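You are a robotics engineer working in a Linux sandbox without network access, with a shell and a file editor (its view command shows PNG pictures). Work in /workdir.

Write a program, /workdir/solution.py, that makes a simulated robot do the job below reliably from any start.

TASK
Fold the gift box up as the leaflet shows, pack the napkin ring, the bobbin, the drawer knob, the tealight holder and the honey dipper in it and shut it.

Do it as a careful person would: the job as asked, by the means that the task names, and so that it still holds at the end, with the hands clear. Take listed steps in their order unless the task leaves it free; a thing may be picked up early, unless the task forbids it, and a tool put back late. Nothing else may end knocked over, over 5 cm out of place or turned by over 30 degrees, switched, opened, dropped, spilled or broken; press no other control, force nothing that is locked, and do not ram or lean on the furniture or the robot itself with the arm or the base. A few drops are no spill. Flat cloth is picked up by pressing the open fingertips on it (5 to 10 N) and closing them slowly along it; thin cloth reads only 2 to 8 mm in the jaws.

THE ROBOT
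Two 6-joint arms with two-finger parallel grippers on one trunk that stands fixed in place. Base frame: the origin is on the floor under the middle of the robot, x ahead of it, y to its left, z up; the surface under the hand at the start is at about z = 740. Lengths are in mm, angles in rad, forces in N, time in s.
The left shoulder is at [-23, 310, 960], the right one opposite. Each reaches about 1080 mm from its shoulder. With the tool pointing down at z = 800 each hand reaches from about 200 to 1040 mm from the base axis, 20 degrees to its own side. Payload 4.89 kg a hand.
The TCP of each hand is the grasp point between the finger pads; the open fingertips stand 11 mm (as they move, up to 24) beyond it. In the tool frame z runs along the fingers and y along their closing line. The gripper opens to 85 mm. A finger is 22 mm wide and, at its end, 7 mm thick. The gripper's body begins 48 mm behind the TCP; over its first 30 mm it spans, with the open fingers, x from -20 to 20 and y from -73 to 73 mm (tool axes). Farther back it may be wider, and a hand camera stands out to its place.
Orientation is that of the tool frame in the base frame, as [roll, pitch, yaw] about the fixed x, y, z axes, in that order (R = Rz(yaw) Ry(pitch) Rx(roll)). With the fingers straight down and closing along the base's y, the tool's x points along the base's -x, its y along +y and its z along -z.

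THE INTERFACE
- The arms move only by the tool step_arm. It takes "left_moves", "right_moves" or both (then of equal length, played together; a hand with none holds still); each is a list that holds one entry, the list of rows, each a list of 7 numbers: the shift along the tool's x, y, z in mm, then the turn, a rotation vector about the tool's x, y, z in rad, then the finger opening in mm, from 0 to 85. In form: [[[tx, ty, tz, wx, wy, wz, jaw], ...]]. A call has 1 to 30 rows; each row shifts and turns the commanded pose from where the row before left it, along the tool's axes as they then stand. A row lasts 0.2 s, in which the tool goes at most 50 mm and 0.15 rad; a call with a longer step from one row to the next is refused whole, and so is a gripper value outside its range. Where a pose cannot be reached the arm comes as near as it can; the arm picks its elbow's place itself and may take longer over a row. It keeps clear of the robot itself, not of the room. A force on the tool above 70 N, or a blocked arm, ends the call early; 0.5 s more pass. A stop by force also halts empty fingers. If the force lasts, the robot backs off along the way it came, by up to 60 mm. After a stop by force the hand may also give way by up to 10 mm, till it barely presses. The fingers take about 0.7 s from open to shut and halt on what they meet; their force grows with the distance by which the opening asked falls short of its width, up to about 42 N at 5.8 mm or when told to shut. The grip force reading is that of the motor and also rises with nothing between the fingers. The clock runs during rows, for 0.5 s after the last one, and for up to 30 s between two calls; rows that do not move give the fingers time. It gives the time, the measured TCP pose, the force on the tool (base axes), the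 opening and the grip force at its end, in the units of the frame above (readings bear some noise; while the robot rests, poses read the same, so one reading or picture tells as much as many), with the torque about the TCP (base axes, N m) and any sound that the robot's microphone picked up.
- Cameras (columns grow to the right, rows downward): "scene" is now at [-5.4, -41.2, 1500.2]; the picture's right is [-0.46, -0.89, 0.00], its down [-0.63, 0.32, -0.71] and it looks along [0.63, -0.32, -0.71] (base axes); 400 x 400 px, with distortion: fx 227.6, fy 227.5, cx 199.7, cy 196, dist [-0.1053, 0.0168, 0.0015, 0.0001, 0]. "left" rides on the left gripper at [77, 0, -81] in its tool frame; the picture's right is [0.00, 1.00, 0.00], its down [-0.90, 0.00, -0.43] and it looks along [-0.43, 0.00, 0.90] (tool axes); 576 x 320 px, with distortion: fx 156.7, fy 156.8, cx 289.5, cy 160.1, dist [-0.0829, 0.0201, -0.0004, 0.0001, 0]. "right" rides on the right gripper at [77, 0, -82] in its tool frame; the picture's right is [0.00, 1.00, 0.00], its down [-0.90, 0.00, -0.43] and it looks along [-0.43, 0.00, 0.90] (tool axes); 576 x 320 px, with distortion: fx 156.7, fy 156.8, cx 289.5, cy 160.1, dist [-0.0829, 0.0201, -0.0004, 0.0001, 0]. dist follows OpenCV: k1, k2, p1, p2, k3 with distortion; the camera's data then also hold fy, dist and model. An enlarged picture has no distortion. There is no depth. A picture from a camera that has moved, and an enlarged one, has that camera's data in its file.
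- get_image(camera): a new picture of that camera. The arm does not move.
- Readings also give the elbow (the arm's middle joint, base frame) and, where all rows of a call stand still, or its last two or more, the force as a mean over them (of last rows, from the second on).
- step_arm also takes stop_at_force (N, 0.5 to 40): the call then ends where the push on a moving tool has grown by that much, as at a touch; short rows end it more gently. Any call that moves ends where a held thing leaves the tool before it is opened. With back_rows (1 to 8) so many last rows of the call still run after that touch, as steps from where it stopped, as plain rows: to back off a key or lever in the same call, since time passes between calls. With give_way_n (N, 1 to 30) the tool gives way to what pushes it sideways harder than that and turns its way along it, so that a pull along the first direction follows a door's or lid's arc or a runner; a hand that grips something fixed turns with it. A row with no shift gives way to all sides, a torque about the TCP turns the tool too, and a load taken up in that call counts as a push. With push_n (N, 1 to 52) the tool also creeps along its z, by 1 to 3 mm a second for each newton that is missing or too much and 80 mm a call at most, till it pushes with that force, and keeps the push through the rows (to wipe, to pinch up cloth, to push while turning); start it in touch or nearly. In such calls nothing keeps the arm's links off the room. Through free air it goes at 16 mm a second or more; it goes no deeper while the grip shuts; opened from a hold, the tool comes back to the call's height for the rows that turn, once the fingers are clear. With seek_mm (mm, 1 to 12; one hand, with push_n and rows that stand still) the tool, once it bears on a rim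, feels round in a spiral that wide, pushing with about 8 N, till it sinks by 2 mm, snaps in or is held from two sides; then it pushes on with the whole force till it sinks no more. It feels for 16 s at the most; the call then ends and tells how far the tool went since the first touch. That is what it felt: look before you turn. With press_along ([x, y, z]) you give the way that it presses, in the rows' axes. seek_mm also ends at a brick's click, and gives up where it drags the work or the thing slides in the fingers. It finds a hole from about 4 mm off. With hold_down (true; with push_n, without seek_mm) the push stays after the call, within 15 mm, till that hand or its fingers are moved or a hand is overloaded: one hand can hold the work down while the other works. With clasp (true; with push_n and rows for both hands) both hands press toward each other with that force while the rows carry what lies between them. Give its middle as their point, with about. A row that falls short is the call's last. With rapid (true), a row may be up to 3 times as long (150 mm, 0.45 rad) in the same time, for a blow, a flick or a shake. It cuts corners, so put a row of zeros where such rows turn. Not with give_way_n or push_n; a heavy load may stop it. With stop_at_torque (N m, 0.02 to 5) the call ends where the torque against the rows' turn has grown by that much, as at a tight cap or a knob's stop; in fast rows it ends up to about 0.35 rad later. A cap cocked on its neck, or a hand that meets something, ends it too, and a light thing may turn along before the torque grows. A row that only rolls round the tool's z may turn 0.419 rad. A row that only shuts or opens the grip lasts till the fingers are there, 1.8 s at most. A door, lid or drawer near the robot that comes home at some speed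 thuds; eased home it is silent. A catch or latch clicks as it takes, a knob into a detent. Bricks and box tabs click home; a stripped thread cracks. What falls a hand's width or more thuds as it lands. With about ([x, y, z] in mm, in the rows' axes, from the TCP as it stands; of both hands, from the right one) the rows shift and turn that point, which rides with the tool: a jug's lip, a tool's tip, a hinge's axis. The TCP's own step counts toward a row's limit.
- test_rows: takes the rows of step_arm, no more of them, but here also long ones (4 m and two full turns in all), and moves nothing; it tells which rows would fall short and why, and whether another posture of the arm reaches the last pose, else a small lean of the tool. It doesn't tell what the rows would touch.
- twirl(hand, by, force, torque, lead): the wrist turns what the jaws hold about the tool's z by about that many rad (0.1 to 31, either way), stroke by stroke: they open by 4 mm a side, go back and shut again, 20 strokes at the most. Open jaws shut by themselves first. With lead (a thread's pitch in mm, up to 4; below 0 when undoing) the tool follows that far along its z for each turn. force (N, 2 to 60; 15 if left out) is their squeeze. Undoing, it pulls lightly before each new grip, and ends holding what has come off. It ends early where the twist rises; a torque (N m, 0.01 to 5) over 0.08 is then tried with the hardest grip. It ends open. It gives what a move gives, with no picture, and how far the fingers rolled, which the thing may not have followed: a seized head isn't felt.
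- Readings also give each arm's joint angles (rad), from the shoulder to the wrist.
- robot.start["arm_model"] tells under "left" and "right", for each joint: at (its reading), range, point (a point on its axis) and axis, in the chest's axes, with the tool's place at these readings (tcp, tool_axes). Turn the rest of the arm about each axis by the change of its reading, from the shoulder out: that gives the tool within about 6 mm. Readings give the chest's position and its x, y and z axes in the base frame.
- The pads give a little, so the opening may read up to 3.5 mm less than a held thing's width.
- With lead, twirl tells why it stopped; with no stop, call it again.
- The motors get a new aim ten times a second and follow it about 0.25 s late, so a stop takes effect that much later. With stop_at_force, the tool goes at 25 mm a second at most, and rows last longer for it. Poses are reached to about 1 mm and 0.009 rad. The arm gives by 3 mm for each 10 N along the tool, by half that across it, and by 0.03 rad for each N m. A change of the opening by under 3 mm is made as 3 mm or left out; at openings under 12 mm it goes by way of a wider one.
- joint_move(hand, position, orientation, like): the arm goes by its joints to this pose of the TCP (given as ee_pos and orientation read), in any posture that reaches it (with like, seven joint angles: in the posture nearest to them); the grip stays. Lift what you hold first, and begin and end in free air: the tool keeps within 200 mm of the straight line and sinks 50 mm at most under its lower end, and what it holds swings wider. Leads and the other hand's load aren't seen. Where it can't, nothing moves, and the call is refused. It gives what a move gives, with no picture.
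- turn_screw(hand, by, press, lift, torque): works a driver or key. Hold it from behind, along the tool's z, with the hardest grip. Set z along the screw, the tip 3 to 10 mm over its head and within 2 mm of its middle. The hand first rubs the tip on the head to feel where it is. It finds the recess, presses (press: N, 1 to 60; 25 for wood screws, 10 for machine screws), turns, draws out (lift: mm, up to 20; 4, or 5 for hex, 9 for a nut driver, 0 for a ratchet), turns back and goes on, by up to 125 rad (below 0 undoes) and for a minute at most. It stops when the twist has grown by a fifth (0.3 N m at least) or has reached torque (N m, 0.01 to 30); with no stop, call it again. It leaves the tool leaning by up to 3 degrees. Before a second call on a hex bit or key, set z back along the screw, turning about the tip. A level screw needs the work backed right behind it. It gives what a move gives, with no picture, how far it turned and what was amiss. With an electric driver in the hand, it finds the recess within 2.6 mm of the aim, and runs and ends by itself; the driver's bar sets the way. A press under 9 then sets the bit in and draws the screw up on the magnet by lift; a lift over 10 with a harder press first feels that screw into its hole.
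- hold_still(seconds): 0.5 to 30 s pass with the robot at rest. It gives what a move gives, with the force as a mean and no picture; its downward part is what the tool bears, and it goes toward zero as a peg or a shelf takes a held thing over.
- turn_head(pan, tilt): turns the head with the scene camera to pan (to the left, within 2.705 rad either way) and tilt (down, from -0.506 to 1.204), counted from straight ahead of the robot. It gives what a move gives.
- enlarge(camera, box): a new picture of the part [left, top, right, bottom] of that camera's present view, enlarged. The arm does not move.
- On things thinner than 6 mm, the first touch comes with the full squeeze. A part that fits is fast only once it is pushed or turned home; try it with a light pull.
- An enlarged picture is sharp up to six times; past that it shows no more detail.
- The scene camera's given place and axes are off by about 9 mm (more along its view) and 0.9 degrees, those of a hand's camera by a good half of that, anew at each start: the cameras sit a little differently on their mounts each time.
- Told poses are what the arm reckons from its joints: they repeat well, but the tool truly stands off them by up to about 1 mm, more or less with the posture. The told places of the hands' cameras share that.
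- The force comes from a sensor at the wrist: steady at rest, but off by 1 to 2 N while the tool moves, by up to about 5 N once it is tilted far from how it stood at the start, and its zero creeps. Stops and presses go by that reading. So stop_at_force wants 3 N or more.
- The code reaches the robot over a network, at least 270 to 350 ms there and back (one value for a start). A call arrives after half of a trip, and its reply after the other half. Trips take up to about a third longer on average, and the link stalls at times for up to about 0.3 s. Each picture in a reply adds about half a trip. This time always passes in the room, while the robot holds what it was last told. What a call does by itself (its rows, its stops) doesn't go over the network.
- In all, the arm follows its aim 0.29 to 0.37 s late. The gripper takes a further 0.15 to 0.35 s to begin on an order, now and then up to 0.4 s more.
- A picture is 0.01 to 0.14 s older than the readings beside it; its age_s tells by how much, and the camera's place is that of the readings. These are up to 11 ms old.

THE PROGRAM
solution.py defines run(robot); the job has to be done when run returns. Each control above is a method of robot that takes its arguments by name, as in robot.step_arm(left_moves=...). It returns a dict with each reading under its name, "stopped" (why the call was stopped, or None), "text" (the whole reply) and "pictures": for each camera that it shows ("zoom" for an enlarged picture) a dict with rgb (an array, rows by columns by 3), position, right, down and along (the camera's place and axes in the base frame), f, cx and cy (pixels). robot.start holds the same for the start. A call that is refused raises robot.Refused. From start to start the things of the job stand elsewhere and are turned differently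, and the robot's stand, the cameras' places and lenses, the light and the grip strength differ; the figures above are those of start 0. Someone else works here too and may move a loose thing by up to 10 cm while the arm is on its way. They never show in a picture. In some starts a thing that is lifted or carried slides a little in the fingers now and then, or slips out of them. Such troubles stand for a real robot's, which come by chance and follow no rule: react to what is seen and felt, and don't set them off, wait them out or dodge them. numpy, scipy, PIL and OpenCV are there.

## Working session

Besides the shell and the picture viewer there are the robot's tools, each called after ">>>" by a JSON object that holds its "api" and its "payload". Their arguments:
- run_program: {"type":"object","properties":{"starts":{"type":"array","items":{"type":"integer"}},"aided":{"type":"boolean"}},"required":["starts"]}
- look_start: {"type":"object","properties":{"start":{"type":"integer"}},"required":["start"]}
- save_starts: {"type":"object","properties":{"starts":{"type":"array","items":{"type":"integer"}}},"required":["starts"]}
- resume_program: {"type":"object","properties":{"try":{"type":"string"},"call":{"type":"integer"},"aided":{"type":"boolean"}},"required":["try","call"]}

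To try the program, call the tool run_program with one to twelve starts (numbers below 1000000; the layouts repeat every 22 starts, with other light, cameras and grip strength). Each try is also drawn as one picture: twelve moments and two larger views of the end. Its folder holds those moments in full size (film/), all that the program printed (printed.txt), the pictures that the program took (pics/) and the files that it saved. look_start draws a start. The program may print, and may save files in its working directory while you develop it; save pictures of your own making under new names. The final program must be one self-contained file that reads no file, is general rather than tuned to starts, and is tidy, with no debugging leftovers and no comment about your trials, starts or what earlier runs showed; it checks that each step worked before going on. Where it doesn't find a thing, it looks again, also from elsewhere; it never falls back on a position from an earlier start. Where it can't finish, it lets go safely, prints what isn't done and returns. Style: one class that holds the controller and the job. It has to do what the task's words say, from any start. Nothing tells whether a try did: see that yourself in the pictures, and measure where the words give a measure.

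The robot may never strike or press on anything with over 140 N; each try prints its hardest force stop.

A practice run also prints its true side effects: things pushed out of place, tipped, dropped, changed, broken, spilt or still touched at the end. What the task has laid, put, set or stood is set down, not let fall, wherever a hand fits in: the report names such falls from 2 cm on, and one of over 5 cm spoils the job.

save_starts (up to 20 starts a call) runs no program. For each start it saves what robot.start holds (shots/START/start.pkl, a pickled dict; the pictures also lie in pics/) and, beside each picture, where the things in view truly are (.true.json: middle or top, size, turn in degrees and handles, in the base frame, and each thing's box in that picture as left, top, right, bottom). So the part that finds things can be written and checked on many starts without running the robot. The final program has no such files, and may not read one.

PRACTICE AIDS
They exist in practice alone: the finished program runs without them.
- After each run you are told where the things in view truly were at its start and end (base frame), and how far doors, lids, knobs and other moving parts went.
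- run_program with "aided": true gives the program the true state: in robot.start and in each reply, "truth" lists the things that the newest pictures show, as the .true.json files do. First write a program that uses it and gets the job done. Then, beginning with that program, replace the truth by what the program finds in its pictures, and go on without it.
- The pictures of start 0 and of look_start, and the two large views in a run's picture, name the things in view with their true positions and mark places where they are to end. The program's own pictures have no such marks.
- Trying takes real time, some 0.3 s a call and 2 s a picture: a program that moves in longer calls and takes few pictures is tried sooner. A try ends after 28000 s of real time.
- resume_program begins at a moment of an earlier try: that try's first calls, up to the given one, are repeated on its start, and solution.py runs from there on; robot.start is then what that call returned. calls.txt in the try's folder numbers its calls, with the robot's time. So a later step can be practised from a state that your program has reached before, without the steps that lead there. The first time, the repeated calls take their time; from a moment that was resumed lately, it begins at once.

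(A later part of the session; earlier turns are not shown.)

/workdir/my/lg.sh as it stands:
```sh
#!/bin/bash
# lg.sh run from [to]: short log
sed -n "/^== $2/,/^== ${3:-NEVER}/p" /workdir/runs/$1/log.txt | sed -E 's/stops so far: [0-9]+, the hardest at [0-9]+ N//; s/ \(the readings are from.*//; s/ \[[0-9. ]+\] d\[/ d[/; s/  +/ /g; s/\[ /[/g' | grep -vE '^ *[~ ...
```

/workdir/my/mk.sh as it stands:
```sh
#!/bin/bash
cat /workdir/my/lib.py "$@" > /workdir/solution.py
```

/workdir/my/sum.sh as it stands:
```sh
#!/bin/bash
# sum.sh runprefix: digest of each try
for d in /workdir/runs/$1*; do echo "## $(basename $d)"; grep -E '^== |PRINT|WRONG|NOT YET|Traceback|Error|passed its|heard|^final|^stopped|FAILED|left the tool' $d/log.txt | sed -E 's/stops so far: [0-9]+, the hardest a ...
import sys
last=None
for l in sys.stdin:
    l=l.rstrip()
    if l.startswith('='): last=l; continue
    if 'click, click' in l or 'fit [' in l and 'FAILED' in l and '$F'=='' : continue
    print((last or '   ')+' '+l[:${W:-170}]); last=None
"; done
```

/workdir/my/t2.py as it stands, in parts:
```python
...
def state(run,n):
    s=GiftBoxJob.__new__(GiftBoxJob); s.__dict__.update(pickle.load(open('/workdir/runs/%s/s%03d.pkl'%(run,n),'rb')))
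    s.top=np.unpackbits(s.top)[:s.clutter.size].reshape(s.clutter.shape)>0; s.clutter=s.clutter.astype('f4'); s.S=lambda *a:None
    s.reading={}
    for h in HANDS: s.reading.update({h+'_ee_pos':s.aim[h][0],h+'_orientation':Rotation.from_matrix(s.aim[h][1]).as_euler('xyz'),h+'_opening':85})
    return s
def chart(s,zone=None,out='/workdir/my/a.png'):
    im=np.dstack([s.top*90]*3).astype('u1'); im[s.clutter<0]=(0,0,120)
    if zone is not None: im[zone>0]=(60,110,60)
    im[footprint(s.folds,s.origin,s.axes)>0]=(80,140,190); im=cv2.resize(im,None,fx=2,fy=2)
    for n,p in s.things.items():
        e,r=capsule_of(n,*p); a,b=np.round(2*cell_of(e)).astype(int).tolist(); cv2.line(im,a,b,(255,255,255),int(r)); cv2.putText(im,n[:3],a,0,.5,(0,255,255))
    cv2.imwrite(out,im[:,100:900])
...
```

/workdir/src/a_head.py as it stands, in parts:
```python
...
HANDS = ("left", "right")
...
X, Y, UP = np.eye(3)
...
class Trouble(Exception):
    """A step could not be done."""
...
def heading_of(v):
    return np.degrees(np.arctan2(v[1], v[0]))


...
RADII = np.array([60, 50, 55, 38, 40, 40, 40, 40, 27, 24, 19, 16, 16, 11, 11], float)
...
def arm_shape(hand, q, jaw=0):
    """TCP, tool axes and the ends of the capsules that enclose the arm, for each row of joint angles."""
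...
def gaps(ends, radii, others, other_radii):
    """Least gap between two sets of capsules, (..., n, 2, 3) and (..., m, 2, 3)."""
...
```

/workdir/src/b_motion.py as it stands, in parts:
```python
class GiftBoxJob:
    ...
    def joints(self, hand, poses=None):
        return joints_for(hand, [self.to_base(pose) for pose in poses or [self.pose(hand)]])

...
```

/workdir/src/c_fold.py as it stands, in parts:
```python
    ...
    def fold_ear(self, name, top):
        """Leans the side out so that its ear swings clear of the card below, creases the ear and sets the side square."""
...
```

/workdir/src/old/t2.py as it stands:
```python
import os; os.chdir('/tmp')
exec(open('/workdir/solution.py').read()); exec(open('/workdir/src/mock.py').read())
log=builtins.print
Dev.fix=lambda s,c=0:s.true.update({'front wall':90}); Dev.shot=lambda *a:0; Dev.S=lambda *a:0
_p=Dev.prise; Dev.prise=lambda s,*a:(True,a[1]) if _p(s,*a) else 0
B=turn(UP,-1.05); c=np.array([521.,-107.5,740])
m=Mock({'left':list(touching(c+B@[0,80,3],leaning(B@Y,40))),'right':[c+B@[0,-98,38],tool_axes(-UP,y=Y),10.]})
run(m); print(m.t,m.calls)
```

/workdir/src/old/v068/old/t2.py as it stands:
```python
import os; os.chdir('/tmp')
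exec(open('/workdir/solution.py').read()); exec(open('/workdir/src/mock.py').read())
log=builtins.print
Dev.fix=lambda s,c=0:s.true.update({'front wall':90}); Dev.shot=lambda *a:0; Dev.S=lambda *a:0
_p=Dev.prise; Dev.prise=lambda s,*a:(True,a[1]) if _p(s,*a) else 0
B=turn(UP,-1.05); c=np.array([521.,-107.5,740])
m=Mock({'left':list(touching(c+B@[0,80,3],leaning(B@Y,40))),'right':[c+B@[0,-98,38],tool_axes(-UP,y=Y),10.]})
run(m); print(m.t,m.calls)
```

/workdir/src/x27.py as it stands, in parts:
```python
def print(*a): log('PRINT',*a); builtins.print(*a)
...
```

```bash
cd /workdir; my/sum.sh 072_start3; my/sum.sh 072_start1 | head -60; cat src/mock.py; cat src/mk.sh
```

```text
## 072_start3
=right front ear#84 PRINT Trying again: there is no free way for the arms.
=right front ear#87 PRINT Trying again: there is no free way for the arms.
=right front ear#90 PRINT Trying again: there is no free way for the arms.
=right front ear#93 PRINT Trying again: there is no free way for the arms.
=right front ear#96 PRINT Trying again: there is no free way for the arms.
=right front ear#99 PRINT Trying again: there is no free way for the arms.
=right front ear#102 PRINT Trying again: there is no free way for the arms.
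    PRINT Not done: right front ear; left front ear; right back ear; left back ear; front wall; right lid wing; lid flap; left lid wing; back wall; honey dipper; tealight hol
=end#104 final #105 240.3 d[ 2.1 -0.5] -0.2 RBE=-44 LBE=-41 RS=96 LS=95 LFE=-41 RFE=-44
## 072_start1
=right side#24 PRINT Trying again: the holding hand found nothing to press on.
=right side#123 PRINT Trying again: the holding hand found nothing to press on.
=right side#130 PRINT Trying again: the holding hand found nothing to press on.
=right side#137 PRINT Trying again: the holding hand found nothing to press on.
=left front ear#186 PRINT Trying again: there is no free way for the arms.
=left front ear#189 PRINT Trying again: there is no free way for the arms.
=left front ear#209 PRINT Trying again: there is no free way for the arms.
=left front ear#212 PRINT Trying again: there is no free way for the arms.
=left front ear#215 PRINT Trying again: there is no free way for the arms.
=left front ear#218 PRINT Trying again: there is no free way for the arms.
=left front ear#221 PRINT Trying again: there is no free way for the arms.
    PRINT Not done: left front ear; right back ear; left back ear; front wall; right lid wing; lid flap; left lid wing; back wall; honey dipper; tealight holder; napkin ring;
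=end#223 final #224 504.6 d[-2.1 -1.7] -0.0 RBE=-45 LBE=-44 RS=92 LS=95 LFE=-44 RFE=78
## 072_start10
=right side#18 PRINT Trying again: the holding hand found nothing to press on.
=left back ear#138  WRONG {'left back ear': (92, 82.0)}
=front wall#149 stopped #166 450.4 L [ -0.1 -74. 72.7] F [-2 1 7] j0 hold41 d[0.1 3.4] -0.4 LS=90 FW=89 LFE=90 WT=95 IW=20 RFE=90
    stopped #168 454.2 L [ -0.2 -75.3 72.6] F [-2 1 6] j0 hold41 d[0.1 3.6] -0.3 WT=96
    stopped #170 457.8 L [ 0.6 -79. 75.9] F [-2 0 5] j0 hold42 d[0.3 3.6] -0.4
    stopped #172 462.7 L [ 1.2 -70.8 59.7] F [0 4 4] j0 hold42 d[0.3 3.7] -0.4 WT=97 IW=52 tab [31.3 6.3]
    PRINT Trying again: the inner wall does not pass the ears.
    PRINT Trying again: a hand could not reach its place.
     WRONG {'front wall': (69, 51.3)}
=front wall#185 stopped #197 534.0 L [ 1.4 -74.7 75.9] F [-2 0 3] j0 hold41 d[0.5 0.1] -0.3 WT=74 IW=43
    stopped #199 537.4 L [ 0.4 -77.3 76.6] F [-1 2 4] j0 hold40 d[0.6 0.2] -0.3 WT=74 IW=44
    stopped #201 540.7 L [ 0.3 -80.8 76.6] F [-1 1 4] j0 hold41 d[0.6 0.1] -0.2 WT=73 IW=45
    stopped #203 545.0 L [ -0. -73. 74.6] F [-2 0 3] j0 hold41 d[0.7 0.2] -0.2 IW=40
    PRINT Trying again: the inner wall does not pass the ears.
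     WRONG {'front wall': (67, 51.4)}
=front wall#209 stopped #220 598.3 L [ -0.5 -74.9 76. ] F [-1 1 3] j0 hold40 d[-0.1 5.7] -0.2 WT=75 IW=42
    stopped #222 601.7 L [ 0.1 -77. 76.3] F [-1 1 2] j0 hold41 d[-0.1 5.8] -0.2
    stopped #224 605.0 L [ 0.6 -80.7 76.6] F [-2 1 4] j0 hold41 d[-0. 5.7] -0.2
    stopped #226 609.1 L [ 0.2 -72.5 75.2] F [-1 0 2] j0 hold41 d[0.2 5.9] -0.1 IW=39
    PRINT Trying again: the inner wall does not pass the ears.
     WRONG {'front wall': (67, 51.4)}
=front wall#241 stopped #253 681.4 L [ -0. -75.9 76. ] F [-1 1 3] j0 hold41 d[-0.2 -0.4] -0.2 WT=75 IW=41
    stopped #255 684.5 L [ 0.2 -77.4 75.9] F [-1 2 3] j0 hold41 d[-0.2 -0.3] -0.2 IW=43
    stopped #257 687.9 L [ 0.2 -80.2 76.6] F [-1 2 3] j0 hold41 d[ 0.3 -0.2] -0.3 WT=74 IW=44
    stopped #259 691.6 L [ 0.4 -72.4 74.5] F [-1 0 4] j0 hold41 d[ 0.4 -0.2] -0.4 IW=41
    PRINT Trying again: the inner wall does not pass the ears.
     WRONG {'front wall': (68, 51.3)}
=front wall#265 stopped #276 743.8 L [ -0.1 -75.1 75.7] F [0 0 2] j0 hold41 d[-0. 5.8] -0.2 WT=75 IW=41
    stopped #278 747.1 L [ 0.4 -77.9 76.3] F [-1 2 2] j0 hold41 d[-0. 5.8] -0.2 IW=43
    stopped #280 750.5 L [ 0.4 -80. 76.4] F [-1 1 3] j0 hold41 d[0.2 5.5] -0.3 WT=74
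    stopped #282 754.2 L [ 0.6 -72.8 75.3] F [-2 0 2] j0 hold41 d[0.2 5.6] -0.3
    PRINT Trying again: the inner wall does not pass the ears.
     WRONG {'front wall': (67, 51.3)}
=front wall#288 stopped #299 807.6 L [ 0.3 -75. 76. ] F [-1 1 3] j0 hold40 d[0.1 6.2] -0.1 WT=74 IW=42
    stopped #301 811.0 L [ 0.7 -77.5 76.2] F [-1 1 4] j0 hold41 d[0.5 6.1] -0.2 WT=73 IW=44
    stopped #303 814.5 L [ 0.6 -80.7 76.6] F [-1 1 4] j0 hold41 d[0.7 6.2] -0.3 WT=73 IW=44
    stopped #305 818.5 L [ 0.4 -73. 75.2] F [-1 0 2] j0 hold40 d[0.9 6.3] -0.4
    PRINT Trying again: the inner wall does not pass the ears.
    PRINT The hands stay where they are: there is no free way for the arms.
    PRINT Not done: front wall; right lid wing; lid flap; left lid wing; back wall; honey dipper; tealight holder; napkin ring; bobbin; drawer knob; shut
=end#307 final #308 821.6 L [ 1.3 -73.6 107.4] F [0 0 0] j0 R [-0.7 51.4 85.5] F [ 0 0 -1] j0 d[0.4 6.6] -0.4 LBE=82 LS=90 RBE=83 RS=90 FW=51 LFE=88 WT=55 IW=26 RFE=88
## 072_start19
=front wall#116 stopped #131 343.2 hold41 R [ 0.8 -74.5 76.9] F [ 0 -2 3] j0 d[ 2.4 -0.4] -0.5 LFE=92 RS=88 FW=91 WT=69 IW=21 RFE=92
     ! 367.9 stopped in row 14 (right hand): the held thing left the tool
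=lid flap#165 PRINT Trying again: the box is not where it was.
class Mock:
    """Kinematic stand-in for the robot."""
    class Refused(Exception): pass
    def __init__(s,poses=None):
        D=tool_axes(-UP,y=Y)
        s.p=poses or {'left':[np.array([470.,0,1010]),D,85.],'right':[np.array([534.,-582,1018]),D,85.]}
        s.t=0; s.F={h:np.zeros(3) for h in HANDS}; s.start=s.rep(); s.calls=0; s.worst=99
    def rep(s,stopped=None):
        r=dict(time_s=round(s.t,1),stopped=stopped,text='',pictures={},truth=[])
        for h in HANDS:
            r[h+'_ee_pos']=list(s.p[h][0]); r[h+'_orientation']=list(Rotation.from_matrix(s.p[h][1]).as_euler('xyz')); r[h+'_opening']=s.p[h][2]; r[h+'_wrist_force']=list(s.F[h]); r[h+'_finger_force']=0
        return r
    def step_arm(s,left_moves=None,right_moves=None,rapid=False,push_n=None,stop_at_force=None,**k):
        s.calls+=1; n=0
        for h,m in(('left',left_moves),('right',right_moves)):
            if not m: continue
            n=len(m[0]); assert 1<=n<=30
            s.F[h]=UP*(push_n or 0)
            for r in m[0]:
                assert np.linalg.norm(r[:3])<=(150 if rapid else 50) and np.linalg.norm(r[3:6])<=(.45 if rapid else .15),(r,rapid)
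                assert 0<=r[6]<=85
                p,R,_=s.p[h]; s.p[h]=[p+R@r[:3],R@Rotation.from_rotvec(r[3:6]).as_matrix(),r[6]]
                q=joints_for(h,[s.p[h]])[0]
                assert np.all(q>JOINT_LOW)&np.all(q<JOINT_HIGH),(h,q,s.p[h][0])
                if stop_at_force and s.p[h][0][2]<740+TIP: s.t+=2; return s.rep('the force on the tool changed')
        s.t+=n*.2+.9; return s.rep()
    def get_image(s,camera): s.t+=.4; return s.rep()
    enlarge=None
#!/bin/bash
cd /workdir/src; cat a_head.py a_see.py b_motion.py $(ls c_*.py d_*.py e_*.py 2>/dev/null) dev.py "$@" > /workdir/solution.py; python3 -m py_compile /workdir/solution.py
```

```bash
cd /workdir/runs; for d in 069* 070* 072_start19 072_start5; do echo "## $d"; grep -E '^(over|back|stopped|down|off|on) ' $d/log.txt | sed -n '/^over/,/^on /p' | sed -E 's/  +/ /g' | cut -c1-170 | head -12; done
```

```text
## 069_start19
over #143 342.6 hold40 R [ -0.2 -74.3 78.6] F [ 0 -4 7] j0 d[ 1.9 -0.7] -0.3 LFE=103 FW=92 WT=53 IW=35 RFE=107
back #144 344.0 hold41 R [ -0.3 -75.6 78.6] F [-1 1 6] j0 d[ 2.2 -1.2] -0.3 LFE=96 FW=90 WT=56 RFE=95
down #145 346.6 hold40 R [ 0.1 -78.2 58.7] F [0 7 9] j0 d[ 2. -1.4] -0.4 LS=90 LFE=90 WT=98 IW=59 RFE=90 tab [25.5 3.8]
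off #147 354.8 hold40 R [ -0.2 -163.8 140.3] F [0 1 0] j0 d[ 2.6 -1.8] -0.5 LFE=87 RS=90 FW=50 WT=56 IW=33
on #148 361.9 hold40 R [ -0. -95.2 74.8] F [ 1 -4 0] j56 d[ 2.5 -1.7] -0.5 LFE=90 FW=90
## 070_start0
over #133 310.7 hold40 R [ 0.2 -74.7 79. ] F [-1 -4 8] j0 d[ 2.7 -0.1] -0.3 LFE=110 IW=35 FW=93 WT=50 RFE=114
back #134 312.0 hold40 R [ 0.3 -75.8 78.3] F [0 1 5] j0 d[ 2.8 -0.3] -0.3 LFE=106 FW=91 WT=53 RFE=106
down #135 314.6 hold42 R [ 1.1 -78. 59.8] F [ 0 8 11] j0 d[ 2.7 -0.7] -0.2 LFE=91 IW=58 RS=90 WT=98 RFE=91 tab [26.4 3.9]
off #137 322.7 hold42 R [ 0.3 -163.9 140. ] F [0 0 0] j0 d[ 3.1 -1. ] -0.3 LFE=88 IW=32 FW=51 WT=56
on #138 329.7 hold41 R [ 0.6 -95.5 74.8] F [ 1 -1 0] j56 d[ 3.2 -0.8] -0.2 LFE=90 FW=88
## 072_start19
over #129 339.9 hold41 R [ 1.2 -74.9 80. ] F [ 0 -5 8] j0 d[ 2.1 -0.3] -0.2 LFE=107 FW=92 WT=54 IW=31 RFE=109
back #130 341.3 hold41 R [ 1. -75.8 79.1] F [1 1 5] j0 d[ 2.1 -0.3] -0.3 LFE=104 WT=56 RFE=102
stopped #131 343.2 hold41 R [ 0.8 -74.5 76.9] F [ 0 -2 3] j0 d[ 2.4 -0.4] -0.5 LFE=92 RS=88 FW=91 WT=69 IW=21 RFE=92
back #132 344.8 hold40 R [ 1. -77. 77.3] F [2 1 6] j0 d[ 2.5 -0.5] -0.5 LFE=89 FW=88 RFE=89
down #133 347.5 hold41 R [ 0.7 -77.8 57.9] F [0 7 9] j0 d[ 2.5 -0.5] -0.5 RS=90 WT=98 IW=61 tab [24.6 3.7]
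off #135 356.7 hold42 R [ 1. -162.5 137.5] F [0 0 0] j0 d[ 2.7 -0.9] -0.4 LFE=87 FW=51 WT=56 IW=34
on #136 363.7 hold41 R [ 1. -93.7 72.6] F [ 0 -4 0] j56 d[ 3. -1.] -0.3 LFE=90 FW=90
over #281 714.6 L [ 1.3 79.8 63.7] F [ 1 -1 1] j80 R [ -1.1 -158.7 127.4] F [ 0 -1 -2] j0 d[ 0.5 -5.1] -0.1 LBE=90 BW=90 lid=69 RBE=90
## 072_start5
over #126 363.1 L [ 0.1 -70.5 81.9] F [-1 -8 10] j0 hold41 d[1.1 4.5] -0.4 LS=80 FW=94 RFE=126 WT=54 IW=24 LFE=120
back #127 364.5 L [ 0.1 -70.7 81.2] F [-1 1 11] j0 hold41 d[1. 4.4] -0.6 RFE=119
stopped #128 366.5 L [ -0.1 -71.1 81.1] F [-1 -1 4] j0 hold41 d[1.1 4.3] -0.4 RFE=117 IW=26 LFE=118
back #129 368.2 L [ 0.1 -72.9 78.1] F [-1 2 7] j0 hold41 d[1.1 4.4] -0.5 LS=85 FW=91 RFE=105 WT=64 LFE=105
stopped #130 370.6 L [ 0.1 -74.4 72.1] F [0 0 7] j0 hold41 d[1.1 4.4] -0.5 LS=90 FW=88 RFE=90 WT=95 IW=18 LFE=90
back #131 372.3 L [ 0.1 -76.2 75.9] F [-1 -1 5] j0 hold41 d[1.1 4.2] -0.5 FW=86 WT=82 IW=16
stopped #132 374.3 L [ 0.3 -76.1 73.8] F [-1 0 6] j0 hold41 d[1.2 4.2] -0.4 WT=90
back #133 376.1 L [ 0.3 -69.4 76.1] F [ 0 -2 3] j0 hold41 d[1.1 4.3] -0.4 FW=90 WT=77
down #134 378.9 L [ 0.8 -70.9 57. ] F [ 1 8 10] j0 hold41 d[1.1 4.3] -0.4 WT=98 IW=58 tab [26.5 3.6]
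off #136 387.2 L [ -0.2 -158.8 137.6] F [ 0 0 -1] j0 hold41 d[1.5 4. ] -0.6 RS=90 FW=53 RFE=88 WT=57 IW=33
on #137 394.2 L [ 0.3 -89.6 72.9] F [1 0 1] j56 hold41 d[1.5 4. ] -0.7 FW=89 RFE=90
```

```bash
cd /workdir; X='^ fit|^ !' W=200 my/lg.sh 072_start3 "survey" "left front ear" | head -70; X='^ fit|^ !' W=200 my/lg.sh 072_start1 "survey" "left back ear" | head -120
```

```text
== survey #0 t=0 cpu=0
things [0.6 0.6 0.3 0.6 0.9] #18 31.1 L [4.4 -274.3 256.9] F [0 0 0] j85 d[0.7 1.1] -0.2 
 found ('honey ', array([-0.7, -0.6])) ('tealig', array([-1. , 0.2])) ('napkin', array([-0.9, -0.9])) ('bobbin', array([0.1, -0.3])) ('drawer', array([2. , -0.8]))
== right side #18 t=31 cpu=5
moves [('drag', array([-91.4, -91.4, -0. ])), ('swing', (-100, 6.1333364159918915))] #18 31.1 L [4.4 -274.3 256.9] F [0 0 0] j85 d[0.7 1.1] -0.2 
refind honey dipper 3.0 [0.3630442332445956] #20 35.0 L [-141.7 -209.2 106.7] F [0 0 0] j47 d[0.7 1.1] -0.2 
lifted #23 42.4 L [-141.1 -208.6 109.2] F [0 -1 -1] j14 d[0.7 1.1] -0.2 
down #26 50.8 L [158.7 16.5 26. ] F [0 0 1] j14 d[0.8 1. ] -0.3 
set honey dipper [-0.7 1.1 0. ] #28 54.7 L [158.3 15.8 108.3] F [0 0 -1] j85 d[-0.5 1.3] -0.3 
refind napkin ring 1.2 [0.3558256273208199] #30 58.0 L [82.5 -164.5 101.2] F [-1 0 0] j68 d[-0.5 1.4] -0.2 
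lifted #33 65.1 L [83.1 -164.4 107.7] F [-1 0 0] j44 d[-0.5 1.4] -0.2 
down #36 72.9 L [-91.2 -289.4 25.3] F [0 0 0] j44 d[-0.5 1.4] -0.2 
set napkin ring [0.4 0.1 0. ] #38 76.6 L [-91.3 -289.7 104.8] F [0 0 0] j85 d[-0.5 1.4] -0.2 
moves [('drag', array([-45.2, 57.2, 0. ]))] #47 94.0 d[1.5 0.3] -0.2 
moves [] #56 109.7 d[1.4 0.3] -0.2 
plan left 1 spot [-50. -70.] az 240 tilt 35 room 24 cpu 0.9
held #59 121.1 L [162.2 -0.9 101.4] F [0 0 0] j0 hold23 d[1.5 0.3] -0.1 
floor -3.6 #63 127.2 L [163.2 -1.5 22.9] F [-1 0 0] j0 hold47 d[1.7 0.2] -0.2 
push #65 130.3 L [155.1 2.9 23.3] F [24 3 0] j0 hold48 d[0.6 0.7] 0.5 
t45 #66 132.5 L [142.5 3. 55.9] F [19 6 9] j0 hold48 d[0.1 0.8] 0.8 RS=43
rest #67 134.5 L [160.5 0.9 25.7] F [0 0 -1] j0 hold47 d[0.1 0.8] 0.8 RS=18
top #68 140.3 L [74.7 0.6 43.8] F [19 1 24] j0 hold47 d[0.1 0.8] 0.8 RBE=-38 RS=151 RFE=-38
back #70 153.9 L [131. 0.7 114.8] F [0 0 -1] j0 hold47 d[0.2 0.7] 0.8 RBE=-44 RS=96 RFE=-44
== left side #73 t=160 cpu=9
plan right 21 spot [-20. 70.] az 0 tilt 25 room 24 cpu 1.0
held #76 172.1 hold33 R [-183.4 -31.8 98.7] F [-1 -1 1] j0 d[2.2 -0.2] -0.2 
top #79 180.0 hold43 R [-69.5 -36.7 42.6] F [-21 -11 22] j0 d[6.4 -0.9] 0.8 LBE=-30 LS=148 LFE=-30
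back #81 194.7 hold45 R [-141.7 -30.7 116.1] F [-1 -1 0] j0 d[6.5 -0.4] 0.8 LBE=-41 LS=95 LFE=-41
== right front ear #84 t=201 cpu=10
plan left 0 spot [-40. 70.] az 180 tilt 25 room 24 cpu 0.5
PRINT Trying again: there is no free way for the arms.
== right front ear #87 t=208 cpu=12
plan left 0 spot [-40. 70.] az 180 tilt 25 room 24 cpu 0.5
PRINT Trying again: there is no free way for the arms.
moves [] #90 213.6 L [46.9 -99.2 217.2] F [1 0 0] j85 d[2.7 -0.2] -0.2 
== right front ear #90 t=214 cpu=13
plan left 0 spot [-40. 70.] az 180 tilt 25 room 24 cpu 0.5
PRINT Trying again: there is no free way for the arms.
== right front ear #93 t=219 cpu=14
plan left 0 spot [-40. 70.] az 180 tilt 25 room 24 cpu 0.5
PRINT Trying again: there is no free way for the arms.
moves [] #96 223.7 L [47.2 -98.1 217.1] F [0 -1 0] j85 d[2.9 -0.3] -0.2 
== right front ear #96 t=224 cpu=15
plan left 0 spot [-40. 70.] az 180 tilt 25 room 24 cpu 0.5
PRINT Trying again: there is no free way for the arms.
== right front ear #99 t=229 cpu=17
plan left 0 spot [-40. 70.] az 180 tilt 25 room 24 cpu 0.3
PRINT Trying again: there is no free way for the arms.
== right front ear #102 t=234 cpu=18
plan left 0 spot [-40. 70.] az 180 tilt 25 room 24 cpu 0.4
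PRINT Trying again: there is no free way for the arms.
PRINT Not done: right front ear; left front ear; right back ear; left back ear; front wall; right lid wing; lid flap; left lid wing; back wall; honey dipper; tealight holder; napkin ring; bobbin; draw
== end #104 t=240 cpu=19
final #105 240.3 d[2.1 -0.5] -0.2 RBE=-44 LBE=-41 RS=96 LS=95 LFE=-41 RFE=-44
== survey #0 t=0 cpu=0
things [4. 0.7 0.9 1.6 1.4] #18 32.1 L [3.7 -274.5 257. ] F [1 0 0] j85 d[-1.5 -0.3] 0.1 
things [4.1 0.7 0.9 1.5 1.4] #20 35.6 d[-1.5 -0.3] 0.1 
things [4.1 0.7 0.9 1.5 1.4] #22 39.5 L [123.8 -273.9 256.3] F [1 0 0] j85 d[-1.5 -0.3] 0.1 
things [1.1 0.7 1. 1.5 1.4] #24 43.2 d[-1.6 -0.3] 0.2 
 found ('honey ', array([-3.7, 7.4])) ('tealig', array([-0.4, 2.9])) ('napkin', array([0. , 2.5])) ('bobbin', array([-2.1, 3.7])) ('drawer', array([1.9, 2.2]))
== right side #24 t=43 cpu=10
moves [('drag', array([98.3, -98.3, -0. ])), ('swing', (286, -24.0)), ('drag', array([30.2, 87. , 0. ])), ('swing', (286, -20.670106189168706)), ('drag', array([-13., 13., 0.]))] #24 43.2 d[-1.6 -0.3]
refind tealight holder 4.3 [0.3866218687348159] #26 47.6 L [-181.1 -242.7 98.3] F [1 0 0] j79 d[-1.5 -0.3] 0.1 
refind tealight holder 0.5 [0.4391930699778473] #28 49.9 L [-185. -241.4 98.2] F [1 0 0] j79 d[-1.5 -0.3] 0.1 
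lifted #31 56.9 L [-184.6 -241.3 109.2] F [0 0 0] j55 d[-1.5 -0.3] 0.1 
down #34 65.2 L [190.6 -16.5 27.4] F [0 0 1] j55 d[-1.4 -0.4] 0.0 
set tealight holder [1. 0.4 0. ] #36 68.8 L [190.4 -16.2 102.4] F [0 0 0] j85 d[-1.4 -0.4] 0.0 
refind bobbin 4.9 [0.5805820500656385] #38 72.5 L [-358.6 -171. 106.1] F [0 0 -1] j57 d[-1.6 -0.3] 0.2 
refind bobbin 1.0 [0.5467962672040099] #40 74.7 L [-362.4 -172.1 106. ] F [0 0 0] j57 d[-1.6 -0.3] 0.2 
lifted #43 81.8 L [-362.9 -171.5 110.2] F [0 0 -1] j33 d[-1.6 -0.3] 0.2 
down #46 89.5 L [-288.3 -319.1 28.9] F [0 0 1] j32 d[-1.6 -0.3] 0.2 
set bobbin [-0.6 -0.8 0. ] #48 93.5 L [-288.5 -318.9 108.8] F [0 0 -1] j85 d[-1.6 -0.3] 0.2 
refind napkin ring 3.2 [0.5914418023864485] #50 96.1 L [-142.7 -318.2 104.2] F [0 0 0] j68 d[-1.5 -0.3] 0.1 
lifted #53 103.2 L [-143.3 -318. 111. ] F [0 0 0] j44 d[-1.5 -0.3] 0.1 
down #56 110.8 L [-167.8 -368. 29.3] F [0 -1 1] j44 d[-1.6 -0.3] 0.2 
set napkin ring [-0.7 -3.2 0. ] #58 114.3 L [-167.3 -367.7 106.9] F [0 0 0] j85 d[-1.6 -0.3] 0.2 
refind honey dipper 7.5 [0.5084072298387934] #60 117.5 L [-383.5 -249.8 107.1] F [0 0 0] j47 d[-1.6 -0.3] 0.2 
refind honey dipper 4.1 [0.4281093452286655] #62 119.8 L [-388.7 -252.2 106.6] F [1 0 0] j47 d[-1.6 -0.3] 0.2 
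refind honey dipper 2.7 [0.44315782749802735] #64 122.3 L [-389.2 -253.8 106.8] F [1 0 0] j47 d[-1.6 -0.3] 0.2 
lifted #67 129.8 L [-389.2 -253.9 108.9] F [1 0 0] j14 d[-1.6 -0.3] 0.2 
down #70 137.9 L [-439.9 -254.4 27.2] F [1 0 0] j14 d[-1.7 -0.3] 0.3 
set honey dipper [0.6 -1.9 0. ] #72 141.7 L [-439.3 -254.1 108.8] F [0 0 0] j85 d[-1.7 -0.2] 0.3 
moves [('swing', (286, -24.0)), ('drag', array([23.7, 64.7, 0. ])), ('swing', (286, -16.787849435239764))] #81 159.6 d[-2.7 -0.9] -0.0 
moves [('drag', array([27.1, 63.9, 0. ])), ('swing', (286, -17.40515370085805))] #90 179.4 d[-1.9 -1.6] -0.0 
moves [('swing', (286, -20.40930618749499)), ('drag', array([-5.5, 27.7, 0. ]))] #99 195.1 d[-2.1 -1.6] 0.1 
moves [('drag', array([-8. , 29.4, 0. ]))] #107 212.9 d[-1.3 -2.1] 0.0 
moves [] #116 227.7 d[-1.3 -1.7] 0.0 
plan left 1 spot [-50. -70.] az 180 tilt 35 room 24 cpu 0.7
PRINT Trying again: the holding hand found nothing to press on.
== right side #123 t=246 cpu=17
plan left 1 spot [-50. -70.] az 180 tilt 35 room 24 cpu 0.6
PRINT Trying again: the holding hand found nothing to press on.
moves [] #130 265.3 L [47.2 -0.8 216.8] F [1 1 0] j85 d[-1.9 -2.1] -0.0 
== right side #130 t=265 cpu=17
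plan left 1 spot [-50. -70.] az 180 tilt 35 room 24 cpu 0.6
PRINT Trying again: the holding hand found nothing to press on.
== right side #137 t=284 cpu=18
plan left 1 spot [-50. -70.] az 180 tilt 35 room 24 cpu 0.7
PRINT Trying again: the holding hand found nothing to press on.
moves [] #144 303.2 L [47.4 0.3 216.8] F [1 0 0] j85 d[-2.3 -2.2] -0.1 
== right side #144 t=303 cpu=19
plan left 1 spot [-50. -70.] az 180 tilt 35 room 24 cpu 0.5
held #147 314.5 L [162.6 -0. 100.3] F [1 0 0] j0 hold20 d[-2. -2.4] 0.1 
floor -0.8 #151 319.6 L [162.9 -0.5 25.7] F [0 1 0] j0 hold45 d[-2. -2.5] 0.2 
push #153 322.9 L [152.4 1.8 26.5] F [25 3 0] j0 hold45 d[-2.6 -1.7] 0.4 
t45 #154 325.1 L [140.3 2.2 58.3] F [18 5 8] j0 hold44 d[-3.1 -1.4] 0.7 RS=42
rest #155 327.0 L [158. -0.1 26.5] F [0 1 0] j0 hold45 d[-3.1 -1.4] 0.7 RS=18
top #156 332.8 L [73.7 -0.1 44.9] F [24 2 25] j0 hold45 d[-2.9 -1.5] 0.8 RBE=-41 RS=152 RFE=-41
back #158 346.3 L [128.4 0.2 114.3] F [1 1 0] j0 hold44 d[-3. -1.4] 0.9 RBE=-45 RS=96 RFE=-45
== left side #161 t=354 cpu=20
plan right 9 spot [20. 70.] az 0 tilt 25 room 24 cpu 0.8
held #164 365.1 hold34 R [-185.3 7.8 100.7] F [-3 1 1] j0 d[-2.5 -2.2] -0.0 
top #167 372.8 hold45 R [-71.2 -2.4 44.2] F [-30 -7 24] j0 d[5.1 -4. ] 1.7 LBE=-39 LS=151 LFE=-39
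back #169 387.4 hold47 R [-141.3 4.3 115.2] F [-3 2 2] j0 d[5.5 -3.8] 1.7 LBE=-44 LS=96 LFE=-44
== right front ear #172 t=394 cpu=21
plan left 0 spot [-40. 70.] az 180 tilt 25 room 24 cpu 0.2
held #177 413.3 L [62.6 -27.1 98.4] F [1 1 0] j0 hold22 d[-2.2 -1.9] -0.1 
top #181 424.9 L [58.8 -70.9 39.4] F [0 1 1] j0 hold34 d[-0.9 -2.1] -0.1 RS=85 RFE=145
off #182 429.8 L [127. -69.1 96.7] F [1 1 0] j0 hold33 d[-0.8 -2. ] -0.1 RS=89 RFE=78
== left front ear #186 t=439 cpu=22
plan left 1 spot [0. 70.] az 140 tilt 45 room 7 cpu 0.4
PRINT Trying again: there is no free way for the arms.
== left front ear #189 t=445 cpu=23
plan left 1 spot [0. 70.] az 140 tilt 45 room 7 cpu 0.4
PRINT Trying again: there is no free way for the arms.
moves [('swing', (286, -4.071376461663533)), ('drag', array([4.9, 10.9, 0. ]))] #192 449.4 L [47.8 -97.5 217.6] F [1 2 0] j85 d[-2. -1.8] -0.0 
moves [('drag', array([2.6, 8.5, 0. ]))] #200 464.0 d[-1.3 -1.9] -0.0 RS=92
moves [] #209 478.7 d[-1.6 -1.7] -0.0 
== left front ear #209 t=479 cpu=25
plan left 0 spot [40. 70.] az 140 tilt 45 room 5 cpu 0.4
PRINT Trying again: there is no free way for the arms.
== left front ear #212 t=484 cpu=26
plan left 0 spot [40. 70.] az 140 tilt 45 room 6 cpu 0.4
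PRINT Trying again: there is no free way for the arms.
moves [] #215 488.6 L [46.8 -98.4 218. ] F [0 1 0] j85 d[-2.2 -1.6] 0.0 
== left front ear #215 t=489 cpu=27
plan left 0 spot [40. 70.] az 140 tilt 45 room 6 cpu 0.3
PRINT Trying again: there is no free way for the arms.
== left front ear #218 t=493 cpu=28
plan left 0 spot [40. 70.] az 140 tilt 45 room 6 cpu 0.4
PRINT Trying again: there is no free way for the arms.
== left front ear #221 t=498 cpu=29
plan left 0 spot [40. 70.] az 140 tilt 45 room 6 cpu 0.4
PRINT Trying again: there is no free way for the arms.
PRINT Not done: left front ear; right back ear; left back ear; front wall; right lid wing; lid flap; left lid wing; back wall; honey dipper; tealight holder; napkin ring; bobbin; drawer knob; shut
== end #223 t=505 cpu=30
final #224 504.6 d[-2.1 -1.7] -0.0 RBE=-45 LBE=-44 RS=92 LS=95 LFE=-44 RFE=78
```

```bash
cd /workdir/my; cat > t5.py <<'EOF'
from t2 import *
import sys,time
for run,n,name in (('072_start3',84,'right front ear'),('072_start1',186,'left front ear'),('072_start2',138,None),('072_start5',None,None),('072_start10',149,None)):
    if n is None: continue
    s=state(run,n)
    print(run,'edge',heading_of(s.edge[0]),s.edge[1],'origin',s.origin,'heading',heading_of(s.axes[:,0]), 'depth',s.origin@s.edge[0]-s.edge[1],'along',s.origin@np.cross(UP,s.edge[0]))
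    if not name: continue
    def travel(goals):
        obstacles=s.obstacles()
        start={h:s.joints(h)[0] for h in HANDS}; ends={h:s.joints(h,[p])[0] for h,p in goals.items()}
        np.set_printoptions(precision=2)
        print(start,ends)
        jaws={h:85 for h in HANDS}
        print('meet',gaps(*[x for h in HANDS for x in (arm_shape(h,ends[h],85)[2],RADII)]),gaps(*[x for h in HANDS for x in (arm_shape(h,ends[h],0)[2],RADII)]))
        print('jaws',{h:(s.aim[h][2],goals[h][2]) for h in HANDS})
        raise Trouble('x')
    s.travel=travel
    try: s.fold_ear(name,145)
    except Trouble: pass
    chart(s,out='/workdir/my/%s.png'%run)
EOF
python3 t5.py; ls /workdir/runs/072_start3 | head -20; ls /workdir/runs/072_start3/film
```

```text
072_start3 edge 45.0 520.0 origin [624.4 271.  740.9] heading 33.71998790449589 depth 113.09599967016231 along -249.87202610230025
{'left': array([-0.01,  0.34,  1.66,  1.99,  1.57,  0.56]), 'right': array([-0.76, -0.36,  1.89,  1.53,  1.57, -0.76])} {'left': array([0.  , 0.55, 1.68, 2.23, 1.57, 0.59]), 'right': array([0.85, 0.92, 1.15, 2.49, 1.68, 0.24])}
meet [26.67] [30.59]
jaws {'left': (85, 0), 'right': (0, 0)}
072_start1 edge 45.0 622.0 origin [685.01 332.67 737.91] heading 49.09541959510163 depth 97.61144107683504 along -249.13929353591416
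{'left': array([-0.13,  0.44,  1.52,  1.96,  1.57,  0.73]), 'right': array([-0.77, -0.36,  1.9 ,  1.54,  1.57, -0.77])} {'left': array([0.03, 0.51, 1.75, 2.27, 1.57, 0.89]), 'right': array([ 0.94,  1.25,  0.67,  2.54,  2.09, -0.96])}
meet [18.51] [21.11]
jaws {'left': (85, 0), 'right': (0, 0)}
072_start2 edge 45.0 520.0 origin [600.53 274.78 738.59] heading 47.101214665154785 depth 98.94208836840505 along -230.3423615638547
072_start10 edge 45.0 572.0 origin [649.48 302.46 738.21] heading 48.15579825321595 depth 101.12314284872025 along -245.38186589779016
calls.txt
film
film.png
log.txt
pics
printed.txt
s000.pkl
s018.pkl
s073.pkl
s084.pkl
s087.pkl
s090.pkl
s093.pkl
s096.pkl
s099.pkl
s102.pkl
s104.pkl
solution.py
v001.pkl
v002.pkl
00_0s.png
01_18s.png
02_37s.png
03_55s.png
04_71s.png
05_90s.png
06_103s.png
07_127s.png
08_161s.png
09_191s.png
10_224s.png
11_241s.png
```

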